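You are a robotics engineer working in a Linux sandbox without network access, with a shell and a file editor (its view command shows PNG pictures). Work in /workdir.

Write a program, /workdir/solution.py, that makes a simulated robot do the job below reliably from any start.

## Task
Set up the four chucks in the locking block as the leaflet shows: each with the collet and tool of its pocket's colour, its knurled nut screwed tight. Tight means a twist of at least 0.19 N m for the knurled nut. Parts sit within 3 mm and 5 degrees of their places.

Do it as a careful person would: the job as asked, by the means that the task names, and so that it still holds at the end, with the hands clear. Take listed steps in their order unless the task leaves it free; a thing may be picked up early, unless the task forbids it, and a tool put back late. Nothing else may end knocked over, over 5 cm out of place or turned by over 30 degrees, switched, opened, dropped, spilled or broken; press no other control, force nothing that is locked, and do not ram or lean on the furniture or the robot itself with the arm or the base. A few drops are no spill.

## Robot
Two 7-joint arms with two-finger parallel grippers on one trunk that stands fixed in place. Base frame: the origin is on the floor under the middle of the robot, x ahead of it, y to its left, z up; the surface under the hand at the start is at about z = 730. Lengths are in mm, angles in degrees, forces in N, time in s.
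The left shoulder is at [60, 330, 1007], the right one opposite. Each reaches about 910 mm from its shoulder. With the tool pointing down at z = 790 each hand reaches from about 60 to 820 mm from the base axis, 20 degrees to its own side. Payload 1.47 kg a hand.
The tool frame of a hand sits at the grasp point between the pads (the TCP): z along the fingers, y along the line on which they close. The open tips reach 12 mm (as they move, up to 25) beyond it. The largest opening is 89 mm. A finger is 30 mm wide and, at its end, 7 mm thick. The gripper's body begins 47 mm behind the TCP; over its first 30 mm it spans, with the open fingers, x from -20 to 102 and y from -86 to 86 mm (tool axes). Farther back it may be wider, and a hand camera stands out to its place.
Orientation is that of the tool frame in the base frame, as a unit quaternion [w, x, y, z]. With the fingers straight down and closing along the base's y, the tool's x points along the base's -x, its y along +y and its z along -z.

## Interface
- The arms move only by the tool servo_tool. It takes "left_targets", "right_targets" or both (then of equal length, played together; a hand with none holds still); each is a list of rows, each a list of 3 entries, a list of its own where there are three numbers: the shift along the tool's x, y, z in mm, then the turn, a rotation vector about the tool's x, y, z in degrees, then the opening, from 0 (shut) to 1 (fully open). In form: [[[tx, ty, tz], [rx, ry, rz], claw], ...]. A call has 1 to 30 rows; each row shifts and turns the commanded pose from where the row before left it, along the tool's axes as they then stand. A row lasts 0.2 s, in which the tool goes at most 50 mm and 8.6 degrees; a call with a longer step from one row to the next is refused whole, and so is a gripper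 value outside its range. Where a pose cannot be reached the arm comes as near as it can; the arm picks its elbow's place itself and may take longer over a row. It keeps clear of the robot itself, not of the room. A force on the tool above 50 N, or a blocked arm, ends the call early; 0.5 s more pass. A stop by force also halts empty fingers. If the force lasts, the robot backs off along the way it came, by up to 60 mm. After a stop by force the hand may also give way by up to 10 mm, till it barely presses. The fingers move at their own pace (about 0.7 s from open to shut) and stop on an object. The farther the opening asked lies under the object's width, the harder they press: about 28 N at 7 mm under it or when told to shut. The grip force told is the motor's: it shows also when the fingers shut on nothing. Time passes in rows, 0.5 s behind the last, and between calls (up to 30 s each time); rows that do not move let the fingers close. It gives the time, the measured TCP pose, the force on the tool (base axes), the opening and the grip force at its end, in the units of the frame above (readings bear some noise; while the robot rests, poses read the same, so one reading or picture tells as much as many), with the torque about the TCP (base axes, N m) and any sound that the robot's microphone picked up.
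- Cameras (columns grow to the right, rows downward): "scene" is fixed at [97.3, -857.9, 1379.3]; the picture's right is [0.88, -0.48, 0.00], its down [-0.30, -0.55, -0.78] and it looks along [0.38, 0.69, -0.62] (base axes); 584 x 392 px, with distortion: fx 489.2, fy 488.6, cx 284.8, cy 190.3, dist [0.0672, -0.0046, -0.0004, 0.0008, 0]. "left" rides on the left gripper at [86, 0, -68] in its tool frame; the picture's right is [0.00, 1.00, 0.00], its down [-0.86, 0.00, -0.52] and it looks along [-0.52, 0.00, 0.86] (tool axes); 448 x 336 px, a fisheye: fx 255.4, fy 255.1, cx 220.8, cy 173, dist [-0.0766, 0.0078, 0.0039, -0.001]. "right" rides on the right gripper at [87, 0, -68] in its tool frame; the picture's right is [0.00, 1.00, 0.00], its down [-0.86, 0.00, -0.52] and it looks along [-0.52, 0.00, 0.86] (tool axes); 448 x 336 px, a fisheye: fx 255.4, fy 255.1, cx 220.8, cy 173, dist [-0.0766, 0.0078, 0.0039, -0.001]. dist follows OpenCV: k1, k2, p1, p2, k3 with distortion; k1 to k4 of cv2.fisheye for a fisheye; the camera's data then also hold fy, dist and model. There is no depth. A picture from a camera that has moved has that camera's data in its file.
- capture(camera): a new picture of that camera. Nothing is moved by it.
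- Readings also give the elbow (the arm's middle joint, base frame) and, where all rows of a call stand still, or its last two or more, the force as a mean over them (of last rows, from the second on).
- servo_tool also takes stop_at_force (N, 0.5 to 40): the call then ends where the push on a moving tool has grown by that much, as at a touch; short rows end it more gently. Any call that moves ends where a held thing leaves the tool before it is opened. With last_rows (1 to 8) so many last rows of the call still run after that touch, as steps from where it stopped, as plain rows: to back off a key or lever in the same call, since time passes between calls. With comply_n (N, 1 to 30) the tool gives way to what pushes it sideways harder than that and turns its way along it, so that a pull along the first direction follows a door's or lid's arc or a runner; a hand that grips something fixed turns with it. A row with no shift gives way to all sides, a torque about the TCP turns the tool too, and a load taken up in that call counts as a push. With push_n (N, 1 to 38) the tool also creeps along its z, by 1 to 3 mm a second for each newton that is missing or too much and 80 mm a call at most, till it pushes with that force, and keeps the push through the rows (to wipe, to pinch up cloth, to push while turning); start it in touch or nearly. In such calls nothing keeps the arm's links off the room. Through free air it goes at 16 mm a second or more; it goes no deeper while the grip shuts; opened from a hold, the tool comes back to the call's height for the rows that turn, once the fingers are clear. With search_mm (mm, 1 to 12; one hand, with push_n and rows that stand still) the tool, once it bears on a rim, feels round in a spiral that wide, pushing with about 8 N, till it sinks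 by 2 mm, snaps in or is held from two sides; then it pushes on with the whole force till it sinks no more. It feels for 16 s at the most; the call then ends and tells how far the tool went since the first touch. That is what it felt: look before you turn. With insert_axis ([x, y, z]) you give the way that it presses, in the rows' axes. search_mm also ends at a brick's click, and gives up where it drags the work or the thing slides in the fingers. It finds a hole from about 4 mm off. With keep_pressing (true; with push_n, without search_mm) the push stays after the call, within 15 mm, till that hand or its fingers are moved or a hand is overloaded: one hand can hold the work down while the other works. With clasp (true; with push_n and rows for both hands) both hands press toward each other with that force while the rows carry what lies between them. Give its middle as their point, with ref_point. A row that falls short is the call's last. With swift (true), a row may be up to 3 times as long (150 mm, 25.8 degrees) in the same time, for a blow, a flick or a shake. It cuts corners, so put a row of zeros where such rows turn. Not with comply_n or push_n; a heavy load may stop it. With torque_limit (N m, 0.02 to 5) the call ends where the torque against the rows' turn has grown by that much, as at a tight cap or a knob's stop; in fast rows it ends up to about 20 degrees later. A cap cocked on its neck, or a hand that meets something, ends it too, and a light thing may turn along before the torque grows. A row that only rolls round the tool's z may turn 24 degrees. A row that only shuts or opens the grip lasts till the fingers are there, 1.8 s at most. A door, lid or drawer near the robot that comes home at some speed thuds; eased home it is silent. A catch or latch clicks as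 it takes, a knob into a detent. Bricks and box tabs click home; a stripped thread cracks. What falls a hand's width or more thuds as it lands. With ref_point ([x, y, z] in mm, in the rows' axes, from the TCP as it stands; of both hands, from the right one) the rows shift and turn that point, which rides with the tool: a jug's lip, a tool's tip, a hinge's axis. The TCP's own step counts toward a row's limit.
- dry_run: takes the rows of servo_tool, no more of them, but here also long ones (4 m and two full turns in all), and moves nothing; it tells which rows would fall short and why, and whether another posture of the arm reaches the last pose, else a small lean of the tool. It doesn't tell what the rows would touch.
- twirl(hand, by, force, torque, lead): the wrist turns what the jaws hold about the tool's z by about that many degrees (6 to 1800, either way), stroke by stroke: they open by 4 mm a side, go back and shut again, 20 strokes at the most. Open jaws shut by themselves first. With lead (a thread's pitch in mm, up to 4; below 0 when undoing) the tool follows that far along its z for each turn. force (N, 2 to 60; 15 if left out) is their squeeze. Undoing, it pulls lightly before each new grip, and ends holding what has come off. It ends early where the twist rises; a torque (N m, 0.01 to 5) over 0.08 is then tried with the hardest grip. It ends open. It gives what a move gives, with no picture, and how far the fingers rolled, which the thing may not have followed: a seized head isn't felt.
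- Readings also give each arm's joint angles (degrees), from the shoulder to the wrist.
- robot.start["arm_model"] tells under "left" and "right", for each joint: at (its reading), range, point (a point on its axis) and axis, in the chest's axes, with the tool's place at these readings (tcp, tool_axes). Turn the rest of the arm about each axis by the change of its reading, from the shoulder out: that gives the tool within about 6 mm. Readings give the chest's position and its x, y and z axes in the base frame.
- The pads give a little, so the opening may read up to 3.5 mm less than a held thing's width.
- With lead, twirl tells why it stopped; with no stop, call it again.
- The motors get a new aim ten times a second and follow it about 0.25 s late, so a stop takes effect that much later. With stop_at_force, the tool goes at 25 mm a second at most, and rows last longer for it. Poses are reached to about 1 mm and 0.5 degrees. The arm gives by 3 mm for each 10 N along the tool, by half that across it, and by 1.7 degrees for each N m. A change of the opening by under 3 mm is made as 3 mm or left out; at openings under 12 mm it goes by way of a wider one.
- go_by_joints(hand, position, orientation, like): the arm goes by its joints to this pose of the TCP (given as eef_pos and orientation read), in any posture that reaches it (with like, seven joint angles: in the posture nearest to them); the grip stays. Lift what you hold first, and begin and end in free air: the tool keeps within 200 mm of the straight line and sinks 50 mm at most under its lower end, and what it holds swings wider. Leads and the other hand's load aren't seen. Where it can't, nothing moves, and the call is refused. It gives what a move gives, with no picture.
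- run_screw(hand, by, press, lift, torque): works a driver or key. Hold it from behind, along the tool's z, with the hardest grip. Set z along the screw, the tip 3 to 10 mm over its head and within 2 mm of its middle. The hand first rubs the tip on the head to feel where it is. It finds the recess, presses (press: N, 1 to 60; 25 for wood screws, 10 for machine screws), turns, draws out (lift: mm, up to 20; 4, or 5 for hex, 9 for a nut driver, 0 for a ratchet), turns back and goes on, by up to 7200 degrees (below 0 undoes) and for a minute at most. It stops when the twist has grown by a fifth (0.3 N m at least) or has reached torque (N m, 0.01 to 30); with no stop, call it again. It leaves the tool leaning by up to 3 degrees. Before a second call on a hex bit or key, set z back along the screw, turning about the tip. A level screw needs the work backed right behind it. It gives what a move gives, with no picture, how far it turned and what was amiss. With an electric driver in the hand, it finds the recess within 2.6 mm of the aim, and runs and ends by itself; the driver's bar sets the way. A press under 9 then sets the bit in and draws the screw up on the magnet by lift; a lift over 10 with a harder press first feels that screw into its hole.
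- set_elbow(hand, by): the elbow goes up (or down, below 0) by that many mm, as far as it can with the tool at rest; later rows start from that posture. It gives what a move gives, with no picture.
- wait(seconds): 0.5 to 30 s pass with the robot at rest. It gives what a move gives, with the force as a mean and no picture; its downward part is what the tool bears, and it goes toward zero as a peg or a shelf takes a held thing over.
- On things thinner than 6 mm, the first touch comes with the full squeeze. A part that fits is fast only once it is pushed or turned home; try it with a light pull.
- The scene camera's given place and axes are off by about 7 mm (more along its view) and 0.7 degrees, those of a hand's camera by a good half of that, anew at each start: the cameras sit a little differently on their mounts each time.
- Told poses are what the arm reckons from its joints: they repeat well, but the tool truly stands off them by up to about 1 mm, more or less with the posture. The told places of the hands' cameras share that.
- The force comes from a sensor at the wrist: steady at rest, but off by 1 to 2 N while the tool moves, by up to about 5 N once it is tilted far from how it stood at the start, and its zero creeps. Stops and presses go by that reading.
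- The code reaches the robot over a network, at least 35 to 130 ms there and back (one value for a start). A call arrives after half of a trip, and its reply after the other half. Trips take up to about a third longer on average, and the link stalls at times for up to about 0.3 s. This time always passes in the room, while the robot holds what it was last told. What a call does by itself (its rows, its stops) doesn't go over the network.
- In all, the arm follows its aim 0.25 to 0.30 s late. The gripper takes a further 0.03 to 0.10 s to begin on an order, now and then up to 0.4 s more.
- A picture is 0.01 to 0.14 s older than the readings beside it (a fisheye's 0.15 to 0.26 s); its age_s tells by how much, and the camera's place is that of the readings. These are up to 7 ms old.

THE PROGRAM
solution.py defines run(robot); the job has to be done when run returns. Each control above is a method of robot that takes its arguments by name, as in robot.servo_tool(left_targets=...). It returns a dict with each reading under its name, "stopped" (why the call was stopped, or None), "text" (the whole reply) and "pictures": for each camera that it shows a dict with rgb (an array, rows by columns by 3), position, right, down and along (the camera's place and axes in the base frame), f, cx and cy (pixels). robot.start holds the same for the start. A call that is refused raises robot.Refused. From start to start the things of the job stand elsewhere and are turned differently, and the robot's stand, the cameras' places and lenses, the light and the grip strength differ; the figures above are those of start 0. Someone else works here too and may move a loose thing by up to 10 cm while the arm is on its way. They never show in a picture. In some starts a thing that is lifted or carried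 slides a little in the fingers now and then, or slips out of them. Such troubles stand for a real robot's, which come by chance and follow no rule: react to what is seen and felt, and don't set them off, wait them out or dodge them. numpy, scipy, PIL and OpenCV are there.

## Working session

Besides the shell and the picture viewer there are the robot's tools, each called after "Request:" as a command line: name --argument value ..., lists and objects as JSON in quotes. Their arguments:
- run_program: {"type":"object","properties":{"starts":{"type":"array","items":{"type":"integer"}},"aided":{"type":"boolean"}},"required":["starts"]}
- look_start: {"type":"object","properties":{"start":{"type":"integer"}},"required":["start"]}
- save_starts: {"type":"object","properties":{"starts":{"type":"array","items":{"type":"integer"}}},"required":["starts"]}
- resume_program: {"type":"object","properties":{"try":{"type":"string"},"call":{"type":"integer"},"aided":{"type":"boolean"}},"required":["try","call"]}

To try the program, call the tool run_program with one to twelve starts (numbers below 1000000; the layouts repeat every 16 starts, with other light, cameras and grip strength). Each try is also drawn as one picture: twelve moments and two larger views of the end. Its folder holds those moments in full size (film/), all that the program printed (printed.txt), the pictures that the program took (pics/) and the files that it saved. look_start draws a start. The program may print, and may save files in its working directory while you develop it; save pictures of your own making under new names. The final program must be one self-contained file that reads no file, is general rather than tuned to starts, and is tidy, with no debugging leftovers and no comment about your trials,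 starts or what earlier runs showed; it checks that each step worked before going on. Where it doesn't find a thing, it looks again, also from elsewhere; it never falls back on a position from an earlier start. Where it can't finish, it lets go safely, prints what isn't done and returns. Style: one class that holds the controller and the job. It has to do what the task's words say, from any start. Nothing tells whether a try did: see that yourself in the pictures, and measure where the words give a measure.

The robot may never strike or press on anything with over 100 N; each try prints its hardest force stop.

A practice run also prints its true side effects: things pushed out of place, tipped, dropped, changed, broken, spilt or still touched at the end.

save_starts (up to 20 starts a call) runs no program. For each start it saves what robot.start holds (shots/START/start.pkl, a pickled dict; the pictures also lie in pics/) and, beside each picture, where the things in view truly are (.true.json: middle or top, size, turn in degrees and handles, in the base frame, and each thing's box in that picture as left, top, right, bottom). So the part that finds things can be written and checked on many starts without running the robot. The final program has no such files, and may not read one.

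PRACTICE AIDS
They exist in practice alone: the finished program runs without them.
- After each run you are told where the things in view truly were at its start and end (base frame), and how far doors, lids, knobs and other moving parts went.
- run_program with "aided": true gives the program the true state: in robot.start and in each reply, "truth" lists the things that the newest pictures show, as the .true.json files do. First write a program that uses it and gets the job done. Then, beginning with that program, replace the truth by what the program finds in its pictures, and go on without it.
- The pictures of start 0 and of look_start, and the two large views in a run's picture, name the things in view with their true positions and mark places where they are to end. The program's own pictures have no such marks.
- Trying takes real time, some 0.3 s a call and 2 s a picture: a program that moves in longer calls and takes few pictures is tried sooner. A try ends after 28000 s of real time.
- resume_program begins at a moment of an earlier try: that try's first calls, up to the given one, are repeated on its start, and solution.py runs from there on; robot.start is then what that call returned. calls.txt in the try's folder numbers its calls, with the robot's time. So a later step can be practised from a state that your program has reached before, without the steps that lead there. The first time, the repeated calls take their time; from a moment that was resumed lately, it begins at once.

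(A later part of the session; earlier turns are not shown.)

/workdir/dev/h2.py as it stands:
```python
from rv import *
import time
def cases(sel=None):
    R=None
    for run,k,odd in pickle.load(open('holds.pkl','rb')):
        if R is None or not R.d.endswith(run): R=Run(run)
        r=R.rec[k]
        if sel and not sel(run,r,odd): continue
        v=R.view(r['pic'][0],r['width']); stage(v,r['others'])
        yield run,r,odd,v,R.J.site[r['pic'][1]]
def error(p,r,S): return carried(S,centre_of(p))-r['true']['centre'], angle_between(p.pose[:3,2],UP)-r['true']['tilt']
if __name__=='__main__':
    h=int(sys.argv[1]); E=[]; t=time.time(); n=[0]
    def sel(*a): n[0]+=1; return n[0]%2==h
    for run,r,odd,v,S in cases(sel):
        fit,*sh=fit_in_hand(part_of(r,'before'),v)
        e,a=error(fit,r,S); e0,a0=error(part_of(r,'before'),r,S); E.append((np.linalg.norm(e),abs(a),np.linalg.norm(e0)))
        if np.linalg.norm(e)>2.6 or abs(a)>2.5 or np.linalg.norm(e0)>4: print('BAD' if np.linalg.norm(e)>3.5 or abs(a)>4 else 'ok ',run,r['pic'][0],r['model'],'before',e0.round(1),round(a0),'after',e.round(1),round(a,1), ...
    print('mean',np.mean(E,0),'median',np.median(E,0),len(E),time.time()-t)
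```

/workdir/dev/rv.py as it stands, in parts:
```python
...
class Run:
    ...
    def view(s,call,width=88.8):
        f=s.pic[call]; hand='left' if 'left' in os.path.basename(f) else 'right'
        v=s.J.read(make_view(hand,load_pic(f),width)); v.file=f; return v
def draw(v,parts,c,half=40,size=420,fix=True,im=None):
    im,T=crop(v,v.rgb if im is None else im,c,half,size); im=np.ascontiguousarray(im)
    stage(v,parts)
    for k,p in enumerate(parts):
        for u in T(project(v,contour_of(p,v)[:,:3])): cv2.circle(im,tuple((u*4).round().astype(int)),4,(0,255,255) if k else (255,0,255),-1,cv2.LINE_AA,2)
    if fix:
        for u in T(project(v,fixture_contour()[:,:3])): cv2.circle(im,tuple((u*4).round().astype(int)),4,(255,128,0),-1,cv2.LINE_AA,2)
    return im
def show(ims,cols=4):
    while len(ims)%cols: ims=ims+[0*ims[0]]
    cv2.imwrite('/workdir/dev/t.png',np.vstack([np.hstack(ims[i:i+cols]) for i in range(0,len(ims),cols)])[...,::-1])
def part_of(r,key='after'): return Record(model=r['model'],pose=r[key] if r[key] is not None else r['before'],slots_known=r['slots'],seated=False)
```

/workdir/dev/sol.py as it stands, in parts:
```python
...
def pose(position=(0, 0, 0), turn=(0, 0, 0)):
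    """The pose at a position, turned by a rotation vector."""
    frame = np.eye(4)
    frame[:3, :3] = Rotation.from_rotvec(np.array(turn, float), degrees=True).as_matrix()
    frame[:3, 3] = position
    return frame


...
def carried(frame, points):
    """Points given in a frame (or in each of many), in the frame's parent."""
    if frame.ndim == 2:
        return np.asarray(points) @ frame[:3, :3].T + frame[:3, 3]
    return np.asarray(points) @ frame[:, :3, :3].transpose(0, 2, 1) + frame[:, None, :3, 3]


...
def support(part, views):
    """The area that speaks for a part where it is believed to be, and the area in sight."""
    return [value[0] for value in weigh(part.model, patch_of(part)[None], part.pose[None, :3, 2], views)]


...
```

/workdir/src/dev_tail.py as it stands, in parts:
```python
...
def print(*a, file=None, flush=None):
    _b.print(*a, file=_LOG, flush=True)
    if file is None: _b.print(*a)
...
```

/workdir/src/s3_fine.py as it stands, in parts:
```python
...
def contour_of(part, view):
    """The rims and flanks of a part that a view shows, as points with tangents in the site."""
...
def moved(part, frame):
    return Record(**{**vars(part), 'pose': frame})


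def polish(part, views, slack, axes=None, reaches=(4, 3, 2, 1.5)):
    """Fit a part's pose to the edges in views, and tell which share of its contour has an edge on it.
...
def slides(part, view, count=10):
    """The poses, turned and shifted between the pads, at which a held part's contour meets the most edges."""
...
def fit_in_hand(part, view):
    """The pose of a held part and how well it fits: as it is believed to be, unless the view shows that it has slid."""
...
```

View /workdir/dev/t.png

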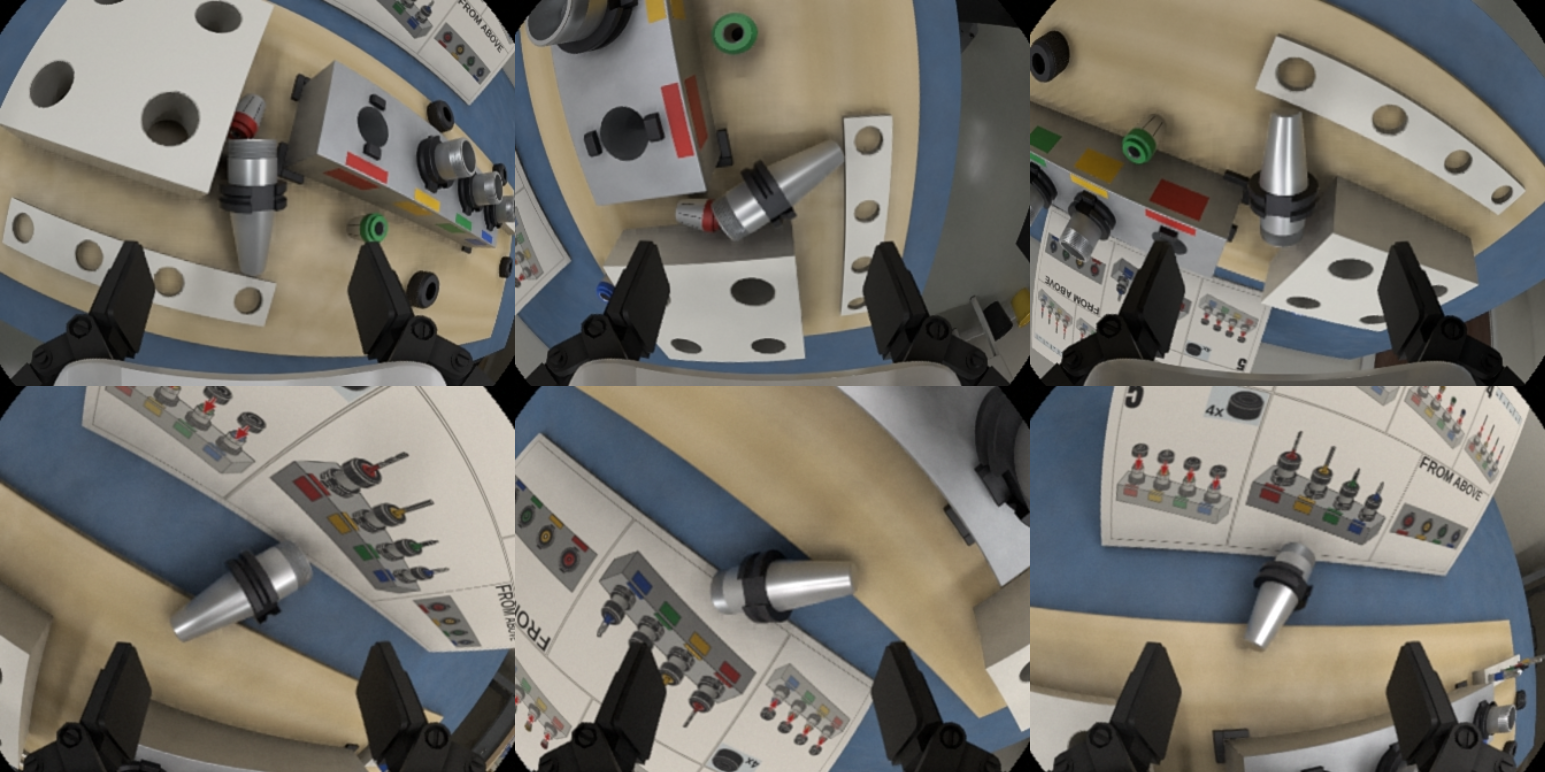

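```bash
cd /workdir/dev; cat > h3.py <<'E'
from h2 import *
ims=[]
for run,r,odd,v,S in cases(lambda run,r,odd:(run,r['pic'][0]) in (('022_start4',295),('020_start8',865),('018_start1',260),('022_start5',771))):
    part=part_of(r,'before'); view=v
    out=[]
    for start in [part]+slides(part,v):
        fit, share = polish(start, [view], (1, 0.5, 1.5, 0.5, 2, 2), view.tool, (6, 3, 2))
        e,a=error(fit,r,S); out.append((np.linalg.norm(e),a,share,len(contour_of(fit,view)),*support(fit,[view]),np.linalg.norm(error(start,r,S)[0]),fit))
    print(run,r['model'],'err ang share count score sight starterr')
    A=np.array([o[:-1] for o in out]); print(A)
    best=fit_in_hand(part,v)[0]; e,a=error(best,r,S); true=moved(best,pose(-e)@best.pose)
    for o in (best,true): ims.append(draw(v,[o],carried(v.tool,(0,0,22)),40,380,False))
show(ims,4)
E
OMP_NUM_THREADS=1 python h3.py
```

```text
018_start1 ('chuck', None) err ang share count score sight starterr
[[  19.36   30.31    0.07  143.    298.06 2303.87   19.5 ]
 [   6.47   -1.35    0.34  125.   1253.46 1504.62    6.61]
 [   2.44    0.64    0.62  116.   1177.28 1570.92    2.74]
 [  10.15   -3.11    0.2   128.   1243.05 1494.97   10.76]
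 [   3.92   -4.38    0.28  119.   1139.72 1363.35    5.29]
 [   2.13   -0.08    0.62  111.   1078.77 1550.65    3.51]
 [   3.75    1.29    0.62  120.   1182.55 1581.06    4.11]
 [   5.03    1.31    0.57  122.   1252.69 1581.06    6.22]
 [   7.23    2.13    0.5   127.   1277.82 1601.33    7.75]
 [  14.37  -33.95    0.25  139.    464.47  951.1    13.82]
 [   7.96   -5.26    0.21  124.   1128.38 1372.5     9.27]]
020_start8 ('chuck', None) err ang share count score sight starterr
[[   2.77   -0.18    0.62  136.    992.01 1510.11    3.42]
 [   2.96    0.24    0.62  138.    952.69 1510.11    2.71]
 [   5.11    0.77    0.62  138.   1010.26 1530.38    6.73]
 [   8.34    2.61    0.48  145.   1025.83 1677.17    9.36]
 [   4.66    1.38    0.61  139.    960.39 1530.38    5.49]
 [   4.83    0.22    0.62  138.   1054.85 1520.25    6.31]
 [   2.78   -0.15    0.62  137.   1001.34 1510.11    3.19]
 [   3.86    5.29    0.4   142.    960.   1748.27    5.08]
 [  12.54    4.69    0.42  156.    979.13 1740.86   12.72]
 [  14.05   15.04    0.25  172.    726.64 2097.45   13.53]
 [  10.57    5.78    0.4   153.   1032.59 1803.59   11.07]]
022_start4 ('chuck', None) err ang share count score sight starterr
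[[  26.03   53.62    0.14  107.    -71.7   782.28   26.29]
 [   7.95   -1.01    0.48  133.    306.84 1086.08    8.01]
 [  10.87    6.82    0.36  135.    494.58  852.04   11.92]
 [  20.      9.88    0.3   167.     66.79  946.96   20.06]
 [  21.79   14.02    0.24  170.    146.14  947.64   21.44]
 [  15.7    13.78    0.22  157.     23.26  942.48   15.89]
 [  19.37   16.68    0.19  167.     45.51  927.76   19.66]
 [   7.96   -1.55    0.49  132.    280.1  1101.27    7.73]
 [   6.58   -0.97    0.47  131.    278.28 1086.08    6.62]
 [  17.34   13.8     0.19  157.     26.19  930.24   17.22]
 [  17.5    21.99    0.14  138.     89.3   882.72   17.53]]
022_start5 ('tool', 3) err ang share count score sight starterr
[[  1.02  -0.12   0.61  35.    78.11 257.02   1.05]
 [  5.72  11.07   0.44   8.    44.43  75.14   6.01]
 [ 12.81  12.43   0.48   8.    51.89  84.18  12.46]
 [  4.42   7.43   0.82  63.    29.14 109.48   5.42]
 [  6.67   7.42   0.77  66.    37.26 119.94   7.11]
 [  2.96   8.81   0.72  56.    69.52 114.31   2.67]
 [ 12.18  -1.42   0.54  42.    87.97 267.37  11.91]
 [  3.99   4.14   0.42  37.    77.37 173.4    4.12]
 [ 10.87   1.57   0.42  42.   105.89 240.8   10.72]
 [  6.92   2.9    0.51  39.    97.26 187.42   6.5 ]
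 [  2.83   3.24   0.56  37.    87.57 184.87   2.35]]
```

View /workdir/dev/t.png

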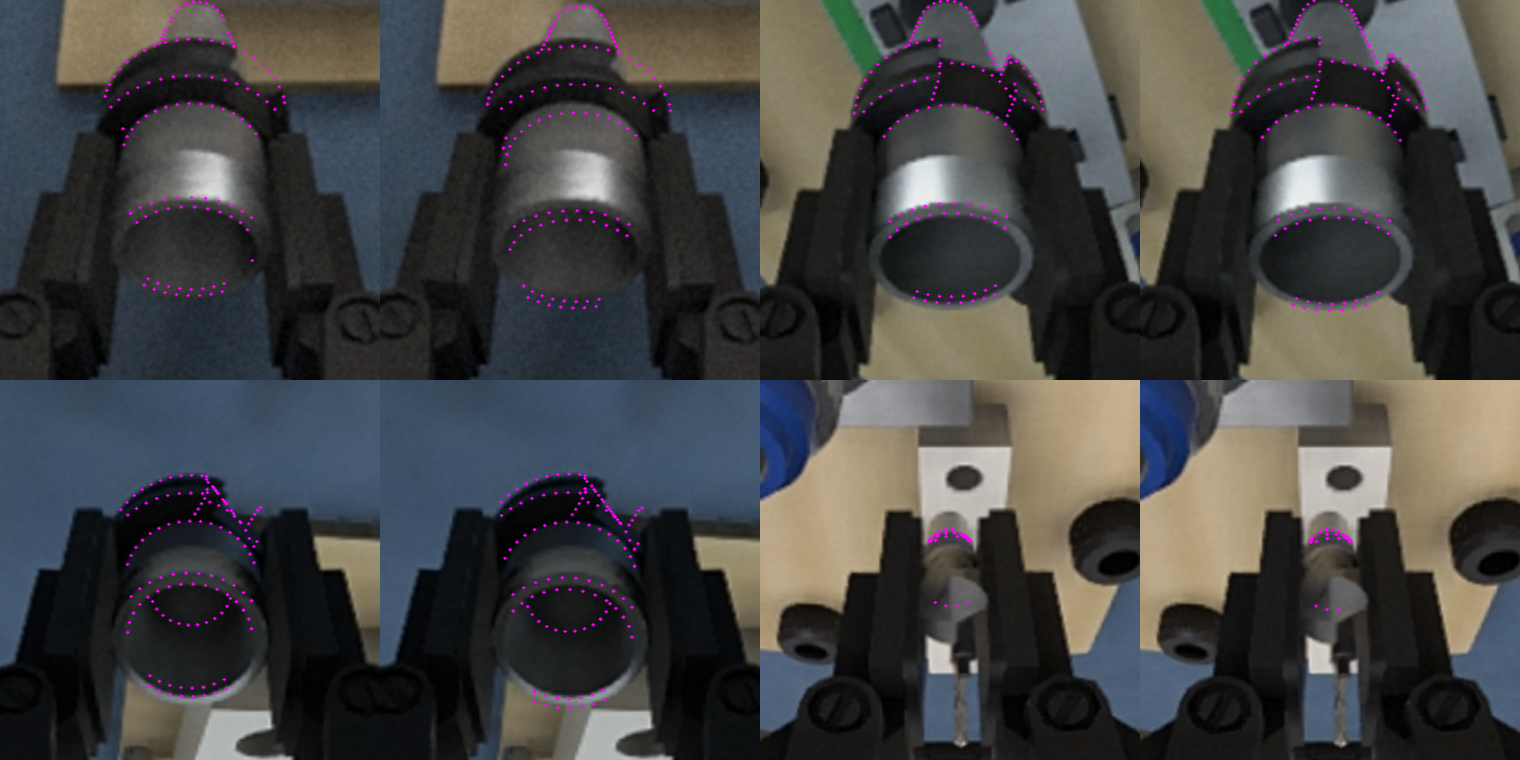

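```bash
cd /workdir; ls; ls src dev; wc -l src/*.py; cat src/make.sh 2>/dev/null || cat make.sh
```

```text
dev
pics
runs
shots
solution.py
src
src_v1
start0
dev:
__pycache__
c1.py
c2.py
c3.py
cal0.pkl
cal16.pkl
cam.py
det0.pkl
det1.pkl
det10.pkl
det11.pkl
det12.pkl
det13.pkl
det14.pkl
det15.pkl
det2.pkl
det3.pkl
det4.pkl
det5.pkl
det6.pkl
det7.pkl
det8.pkl
det9.pkl
ds.py
e1.py
e2.py
e3.py
e4.py
e5.py
e6.py
e7.py
e8.py
e9.py
ed.py
fit.py
h1.py
h2.py
h3.py
holds.pkl
k1.py
kin.py
m1.py
m2.py
mk.sh
mont.py
n1.py
n2.py
n3.py
n4.py
o0.txt
o1.txt
odd.py
p.py
rv.py
s1.py
s2.py
s3.py
s4.py
shape.py
sheet0.png
sheet1.png
sheet2.png
sheet3.png
slip.txt
sol.py
t.png
t1.py
t2.png
t2.py
t3.py
t3b.py
t4.py
t5.py
t6.py
t7.py
t8.py
t9.py
tints.pkl
truth.py
w1.py
w2.py
w3.py
x1.py
x2.py
x3.py
xlib.py
xp.sh

src:
dev_tail.py
make.sh
s0_head.py
s1_geom.py
s2_see.py
s3_fine.py
s3_plan.py
s4_class.py
s5_move.py
s6_job.py
    96 src/dev_tail.py
   104 src/s0_head.py
   202 src/s1_geom.py
   270 src/s2_see.py
   217 src/s3_fine.py
   175 src/s3_plan.py
   214 src/s4_class.py
   248 src/s5_move.py
   524 src/s6_job.py
  2050 total
#!/bin/bash
# make.sh: build dev/sol.py;  make.sh dev: solution.py with logging;  make.sh go: clean solution.py
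cd /workdir/src && cat s[0-9]*.py > /workdir/dev/sol.py && python -m py_compile /workdir/dev/sol.py || exit 1
if [ "$1" = go ]; then grep -v 'self\.log(\|self\.checkpoint(' /workdir/dev/sol.py > /workdir/solution.py; fi
if [ "$1" = dev ]; then cat /workdir/dev/sol.py dev_tail.py > /workdir/solution.py; fi
```

```bash
cd /workdir/src; cat s0_head.py s1_geom.py
```

```text
"""Set up four collet chucks in the locking block: chucks, collets, tools, then nuts.

Lengths are in mm and angles in degrees. A pose is a 4 x 4 matrix. Unless said otherwise it is given in
the site frame, whose origin lies on the board under the middle of the block, with y along the block.
A part's own frame has its origin at the end that goes in first, z along its axis and, for a chuck,
x through the two slots of its flange.
"""
from functools import lru_cache
from itertools import product
from types import SimpleNamespace as Record

import cv2
import numpy as np
from scipy import ndimage
from scipy.optimize import least_squares
from scipy.spatial.transform import Rotation

cv2.setNumThreads(1)

SIDES = {'left': 1, 'right': -1}
FULL_OPENING = 88.8
UP = np.array([0.0, 0.0, 1.0])

RED, YELLOW, GREEN, BLUE, BLACK, STEEL, TABLE, WOOD, WHITE, GREY, FLANK, UNKNOWN = range(12)
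COLOURS = ('red', 'yellow', 'green', 'blue')

# The fixtures on the board: x range, y range, top, and what the top and the sides look like.
TABLE_TOP, BLOCK_TOP, STAND_TOP = -12.0, 54.0, 51.5
BOARD = (-190, 130, -400, 400, 0.0, WOOD, WOOD)
BLOCK = (-40, 40, -155, 155, BLOCK_TOP, GREY, FLANK)
STAND = (-84, 69, 211, 364, STAND_TOP, WHITE, FLANK)
STRIP = (-163, -127, 137, 353, 7.5, WHITE, FLANK)
RACK = (24, 56, -371, -189, 24.0, WHITE, FLANK)
POCKETS = [(0.0, 112.5 - 75 * k) for k in range(4)]
RACK_HOLES = [(40.0, y) for y in (-305, -355, -255, -205)]
STAND_HOLES = list(product((-50.0, 35.0), (245.0, 330.0)))
STRIP_HOLES = [(-145.0, 155.0 + 60 * k) for k in range(4)]
KEYS = [(x - 3.8, x + 3.8, y - 7.3, y + 7.3, BLOCK_TOP + 5, BLACK, BLACK)
        for x in (-21.3, 21.3) for _, y in POCKETS]
CLAMPS = [(x - 13, x + 13, y - 13, y + 13, 10.0, BLACK, BLACK) for x in (-34, 34) for y in (-150, 150)]
FIXTURES = [BOARD, BLOCK, STAND, STRIP, RACK] + KEYS + CLAMPS
TABLE_EDGES = ((-240, -630), (500, 630))
LEAFLET = Record(width=420.0, length=304.0, lean=30.0)

# Outlines of the parts, round from the lower end: radius, height, and the look from there to the next.
OUTLINES = {
    ('chuck', None): ((0, 0, STEEL), (8.5, 0, STEEL), (16.2, 48.4, BLACK), (22.8, 48.6, BLACK), (22.9, 64.2, BLACK),
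                      (16.1, 64.7, STEEL), (15.2, 92.5, STEEL), (12.8, 92.5, UNKNOWN), (9.8, 69, UNKNOWN),
                      (0, 69, UNKNOWN)),
    ('nut', None): ((16.5, 0, BLACK), (19.5, 0, BLACK), (20.7, 1.5, BLACK), (21, 17.1, BLACK), (18.2, 22.4, BLACK),
                    (10.3, 22.4, BLACK), (11.8, 18.5, BLACK), (15.5, 12, BLACK), (16.5, 0, BLACK)),
    **{('collet', c): ((r, 0, STEEL), (9, 0, STEEL), (12.3, 22.8, c), (12.5, 30.2, c), (9.9, 30.2, c), (9.9, 34.4, c),
                       (r + 0.25, 33.8, UNKNOWN), (r, 0, UNKNOWN)) for c, r in enumerate((3, 4, 5, 6))},
    **{('tool', c): ((0, 0, STEEL), (r, 0, STEEL), (r, 36, c), (r, 52, STEEL), (r, end - point, STEEL), (0, end, STEEL))
       for c, r, end, point in ((RED, 3, 92, 2), (YELLOW, 4, 94, 1), (BLUE, 6, 82, 6))},
    ('tool', GREEN): ((0, 0, STEEL), (5, 0, STEEL), (5, 36, GREEN), (5, 52, BLACK), (5, 70, BLACK), (2, 71, BLACK),
                      (2, 78, BLACK), (0, 78, BLACK)),
}
SLOT_HALF_WIDTH, SLOT_FLOOR = 8.2, ((16.2, 48.4, BLACK), (16.1, 64.7, BLACK))

# How each material shows in a picture: the middle and the spread of its tints (see tints).
TINTS = (
    (RED, (-0.6, 0.63, -0.14), (0.35, 0.2, 0.08)), (YELLOW, (-0.35, 0.1, 0.6), (0.33, 0.045, 0.2)),
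    (GREEN, (-0.62, -0.55, 0.2), (0.33, 0.17, 0.09)), (BLUE, (-0.6, -0.3, -0.63), (0.33, 0.1, 0.11)),
    (BLACK, (-1.4, -0.01, -0.06), (0.33, 0.03, 0.06)), (BLACK, (-1.3, -0.06, -0.17), (0.33, 0.025, 0.04)),
    (BLACK, (-0.92, -0.095, -0.235), (0.25, 0.022, 0.025)),
    (STEEL, (-0.5, -0.01, -0.03), (0.18, 0.025, 0.04)), (STEEL, (-0.45, -0.057, -0.136), (0.27, 0.025, 0.04)),
    (STEEL, (-0.25, -0.1, -0.21), (0.36, 0.022, 0.03)), (STEEL, (-0.6, -0.17, -0.28), (0.28, 0.045, 0.05)),
    (TABLE, (-0.43, -0.28, -0.39), (0.12, 0.028, 0.025)), (TABLE, (-0.75, -0.24, -0.34), (0.2, 0.04, 0.04)),
    (WOOD, (-0.03, 0.0, 0.0), (0.14, 0.012, 0.025)), (WOOD, (-0.5, 0.012, 0.02), (0.22, 0.018, 0.03)),
    (WHITE, (0.2, -0.08, -0.176), (0.14, 0.014, 0.02)), (GREY, (0.1, -0.1, -0.227), (0.17, 0.014, 0.02)),
    (FLANK, (-0.45, -0.026, -0.073), (0.2, 0.022, 0.04)),
)
SHADES = np.array([-0.6, -0.35, -0.6, -0.6, -1.3, -0.6, -0.45, -0.1, 0.1, 0.0, -0.45, -0.45])
FULL_EVIDENCE = 25
# The shares of a part's contour that must have an edge on them for it to be still there, and to be newly found.
PRESENT_SHARE, SURE_SHARE = 0.28, 0.36
# Each part is sought by its most telling patch: the patch's height along the part's axis.
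PATCH_HEIGHT = {'chuck': 56.0, 'collet': 29.0, 'tool': 44.0, 'nut': 11.0}
# For each kind, in the leaflet's order. Taking: the stretch of it that the pads may hold, the heights on it that the
# hand may aim at, and about which height and how far it may swing in the pads. Placing: the height of its lower end once seated,
# the push that it gets, and, counted from the seat, where a try begins, where it is home, where it can no longer fall
# out, and where it may be let go.
KINDS = {
    'chuck': Record(width=32.0, zone=(66, 92), aims=(80, 85), pivot=82, swing=96,
                    seat=6.0, push=10.0, mouth=9.0, home=2.5, caught=9.0, drop=0.0),
    'collet': Record(width=25.0, zone=(24, 30), aims=(28.5, 32, 25), pivot=27, swing=24,
                     seat=76.0, push=4.0, mouth=16.0, home=13.0, caught=13.0, drop=12.0),
    'tool': Record(width=None, zone=(46, 70), aims=(62,), pivot=66, swing=16,
                   seat=76.0, push=4.0, mouth=36.5, home=22.0, caught=22.0, drop=8.0),
    'nut': Record(width=42.0, zone=(3, 17), aims=(14, 11), pivot=12, swing=24,
                  seat=93.0, push=5.0, mouth=8.0, home=2.5, caught=2.5, drop=0.5),
}
# Where a part that catches is tried next: shifts toward and across the camera, and a turn about its axis.
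SHIFTED_TRIES = [(x, y, 0) for x, y in ((0, 0), (-1.5, 0), (1.5, 0), (0, 1.4), (0, -1.4), (-3, 0), (3, 0), (-1.7, 1.5),
                                        (1.7, -1.5), (-1.7, -1.5), (1.7, 1.5), (-4.5, 0), (4.5, 0))]
TURNED_TRIES = [(0, 0, turn) for turn in (0, 3, -3, 6, -6, 9, -9)]
THREAD_LEAD, NUT_TRAVEL, NUT_TWIST = 1.5, 5.0, 0.3
# The tool's height as each spell of turning begins, and the lowest at which the palm stays over the tools' tips.
TWIRL_HEIGHTS, TWIRL_FLOOR = (130, 127, 127, 127, 127, 127), 125
# The gripper's body, its camera and the wrist, as boxes in the tool frame.
BODY_BOXES = [((-20, -55, -80), (20, 55, -47)), ((66, -23, -95), (106, 23, -50)), ((-39, -60, -150), (39, 60, -77)),
              ((30, -14, -165), (98, 14, -92)), ((-46, -46, -290), (46, 46, -150))]
MAP_CORNER, MAP_SHAPE, MAP_CELL = np.array([-420, -760]), (500, 760), 2.0


# ---------------------------------------------------------------------------------------------- geometry

def unit(v):
    v = np.asarray(v, float)
    return v / np.maximum(np.linalg.norm(v, axis=-1, keepdims=True), 1e-9)


def pose(position=(0, 0, 0), turn=(0, 0, 0)):
    """The pose at a position, turned by a rotation vector."""
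    frame = np.eye(4)
    frame[:3, :3] = Rotation.from_rotvec(np.array(turn, float), degrees=True).as_matrix()
    frame[:3, 3] = position
    return frame


def turned(axis, angle):
    return pose(turn=angle * np.eye(3)['xyz'.index(axis)])


def pose_along(position, z_axis, x_hint=(1.0, 0.01, 0.02)):
    """The pose at a position with the given z, and x as near to a hint as can be."""
    frame = pose(position)
    y_axis = unit(np.cross(z_axis, x_hint))
    frame[:3, :3] = np.stack([np.cross(y_axis, unit(z_axis)), y_axis, unit(z_axis)], 1)
    return frame


def inverse(frame):
    return np.linalg.inv(frame)


def carried(frame, points):
    """Points given in a frame (or in each of many), in the frame's parent."""
    if frame.ndim == 2:
        return np.asarray(points) @ frame[:3, :3].T + frame[:3, 3]
    return np.asarray(points) @ frame[:, :3, :3].transpose(0, 2, 1) + frame[:, None, :3, 3]


def turn_between(a, b):
    """The rotation vector, in a's axes, that takes pose a to pose b."""
    return Rotation.from_matrix(a[:3, :3].T @ b[:3, :3]).as_rotvec(degrees=True)


def angle_between(u, v):
    return np.degrees(np.arccos(np.clip(np.sum(unit(u) * unit(v), -1), -1, 1)))


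def grid(*axes):
    return np.stack(np.meshgrid(*axes, indexing='ij'), -1).reshape(-1, len(axes)).astype(float)


def box_skin(low, high, spacing):
    """Points on the faces of a box."""
    points = grid(*[np.linspace(a, b, int(np.ceil(abs(b - a) / spacing)) + 1) for a, b in zip(low, high)])
    return points[(np.isclose(points, low) | np.isclose(points, high)).any(1)]


def circle(centre, radius, count):
    """Points on a level circle, and the tangents there."""
    angles = (np.arange(count) + 0.5) * 2 * np.pi / count
    radial = np.stack([np.cos(angles), np.sin(angles), 0 * angles], 1)
    return np.hstack([np.asarray(centre) + radius * radial, np.cross(UP, radial)])


def line(start, end, count):
    """Points on a line, and the tangents there."""
    start, end = np.array(start, float), np.array(end, float)
    points = start + (np.arange(count)[:, None] + 0.5) / count * (end - start)
    return np.hstack([points, np.tile(unit(end - start), (count, 1))])


def cast_on_part(model, origins, rays, slots=True):
    """How far rays go till they meet a part (all in its own frame), and what they meet."""
    (ox, oy, oz), (dx, dy, dz) = np.broadcast_to(origins, rays.shape).T, rays.T
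    dz = np.where(np.abs(dz) < 1e-6, 1e-6, dz)
    depth, look = np.full(len(rays), np.inf), np.full(len(rays), UNKNOWN)
    outline = OUTLINES[model]
    slots = slots and model[0] == 'chuck'
    for (r0, z0, material), (r1, z1, _) in list(zip(outline, outline[1:])) + [SLOT_FLOOR] * slots:
        if z0 == z1:
            t = (z0 - oz) / dz
            radius = np.hypot(ox + t * dx, oy + t * dy)
            hits = [(t, (radius - r0) * (radius - r1) <= 0)]
        else:
            slope = (r1 - r0) / (z1 - z0)
            base, gain = r0 + slope * (oz - z0), slope * dz
            a, b = dx * dx + dy * dy - gain * gain + 1e-12, ox * dx + oy * dy - base * gain
            square = b * b - a * (ox * ox + oy * oy - base * base)
            root = np.sqrt(np.maximum(square, 0))
            hits = [(t, (square > 0) & ((oz + t * dz - z0) * (oz + t * dz - z1) <= 0))
                    for t in ((-b - root) / a, (root - b) / a)]
        for t, met in hits:
            if slots and max(r0, r1) > 20:
                met &= np.abs(oy + t * dy) > SLOT_HALF_WIDTH
            met &= (t > 0) & (t < depth)
            depth[met], look[met] = t[met], material
    return depth, look


def cast_on_box(box, origin, rays):
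    """How far rays go till they meet a fixture, and whether they meet its top."""
    near, far = np.zeros(len(rays), np.float32), np.full(len(rays), np.inf, np.float32)
    for k, span in enumerate((box[0:2], box[2:4], (TABLE_TOP, box[4]))):
        a, b = [np.float32(side - origin[k]) / rays[:, k] for side in span]
        entry = np.minimum(a, b)
        near, far = np.maximum(near, entry), np.minimum(far, np.maximum(a, b))
    return np.where(near < far, near, np.inf), entry >= near


@lru_cache(None)
def length_of(model):
    return max(z for _, z, _ in OUTLINES[model])


def top_of(part):
    return carried(part.pose, skin_of(part.model, 4.0))[:, 2].max()


@lru_cache(None)
def skin_of(model, spacing=2.0):
    """Points all over a part."""
    outline = np.array(OUTLINES[model], float)[:, :2]
    rings = np.vstack([np.linspace(a, b, int(np.linalg.norm(b - a) / spacing) + 2)[:-1]
                       for a, b in zip(outline, outline[1:])])
    return np.vstack([circle(z * UP, r, int(2 * np.pi * r / spacing) + 1)[:, :3] for r, z in rings])


def finger_tip(width):
    """How far the finger tips reach beyond the tool's origin at an opening."""
    return np.sqrt(55 ** 2 - (width / 2 - 9) ** 2) - 29.9


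def finger_boxes(width):
    """The fingers' blades, ribs, knuckles and links, as boxes in the tool frame."""
    tip, half = finger_tip(width), width / 2
    boxes = [((-16, half, tip - 42), (16, half + 7, tip)),
             ((-10, half + 7, tip - 42), (10, half + 15, tip - 7)),
             ((-18, max(half - 8, 0), tip - 56), (18, half + 18, tip - 39)),
             ((-9, max(half - 8, 0), -75), (9, half + 33, tip - 54))]
    return [(np.multiply(low, (1, s, 1)), np.multiply(high, (1, s, 1))) for low, high in boxes for s in (1, -1)]


# ---------------------------------------------------------------------------------------------- pictures

def project(view, points):
    """Pixel places of points in a hand camera's picture."""
    local = (points - view.eye[:3, 3]) @ view.eye[:3, :3]
    radius = np.hypot(local[..., 0], local[..., 1]) + 1e-9
    angle = np.minimum(np.arctan2(radius, local[..., 2]), 1.5)
    f, centre, dist = view.lens
    square = angle * angle
    scale = angle * (1 + square * (dist[0] + square * (dist[1] + square * (dist[2] + square * dist[3])))) / radius
    return local[..., :2] * scale[..., None] * f + centre


@lru_cache(4)
def lens_rays(lens, shape):
    """The direction of each pixel in the camera's own axes."""
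    f, centre, dist = lens
    plane = (grid(np.arange(shape[0]), np.arange(shape[1]))[:, ::-1] - centre) / f
    bent = angle = np.linalg.norm(plane, axis=1) + 1e-9
    for _ in range(12):
        angle = bent / np.polyval(list(dist[::-1]) + [1], angle ** 2)
    rays = np.column_stack([plane * (np.sin(angle) / bent)[:, None], np.cos(angle)])
    return rays.reshape(shape + (3,)).astype(np.float32)


def sample(image, pixels, border=0):
    """An image's values at pixel places of any shape."""
    flat = pixels.reshape(-1, 2).astype(np.float32)
    padded = np.resize(flat, (len(flat) // 256 + 1, 256, 2))
    values = cv2.remap(image, padded, None, cv2.INTER_LINEAR, borderValue=border)
    return values.reshape((-1,) + image.shape[2:])[:len(flat)].reshape(pixels.shape[:-1] + image.shape[2:])


def hull_mask(view, clouds):
    """The pixels that any of some convex clouds of points covers."""
    mask = np.zeros(view.rgb.shape[:2], np.uint8)
    for cloud in clouds:
        cv2.fillConvexPoly(mask, cv2.convexHull(np.round(project(view, cloud)).astype(np.int32)), 1)
    return mask > 0


def matched_edges(view, contour, reach):
    """Those of a contour's points that have an edge within some pixels: the points, the edges, their normals."""
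    pixels = project(view, contour[:, :3])
    normals = unit(project(view, contour[:, :3] + 0.1 * contour[:, 3:]) - pixels)[:, ::-1] * (-1, 1)
    steps = np.arange(-reach - 1, reach + 1.01, 0.5)
    profile = sample(view.smooth, pixels[:, None] + steps[:, None] * normals[:, None]).astype(np.float32) / 256
    slope = np.linalg.norm(profile[:, 2:] - profile[:, :-2], axis=2)
    peak, rows = slope[:, 1:-1].argmax(1) + 1, np.arange(len(pixels))
    before, top, after = slope[rows, peak - 1], slope[rows, peak], slope[rows, peak + 1]
    offset = steps[peak + 1] + 0.25 * np.clip((before - after) / np.minimum(before - 2 * top + after, -1e-6), -2, 2)
    edges = pixels + offset[:, None] * normals
    found = (top >= before) & (top >= after) & (top > 6) & (sample(view.clear, edges) > 0)
    return contour[found, :3], edges[found], normals[found]


def edge_misses(view, points, edges, normals):
    return np.sum((project(view, points) - edges) * normals, 1)
```

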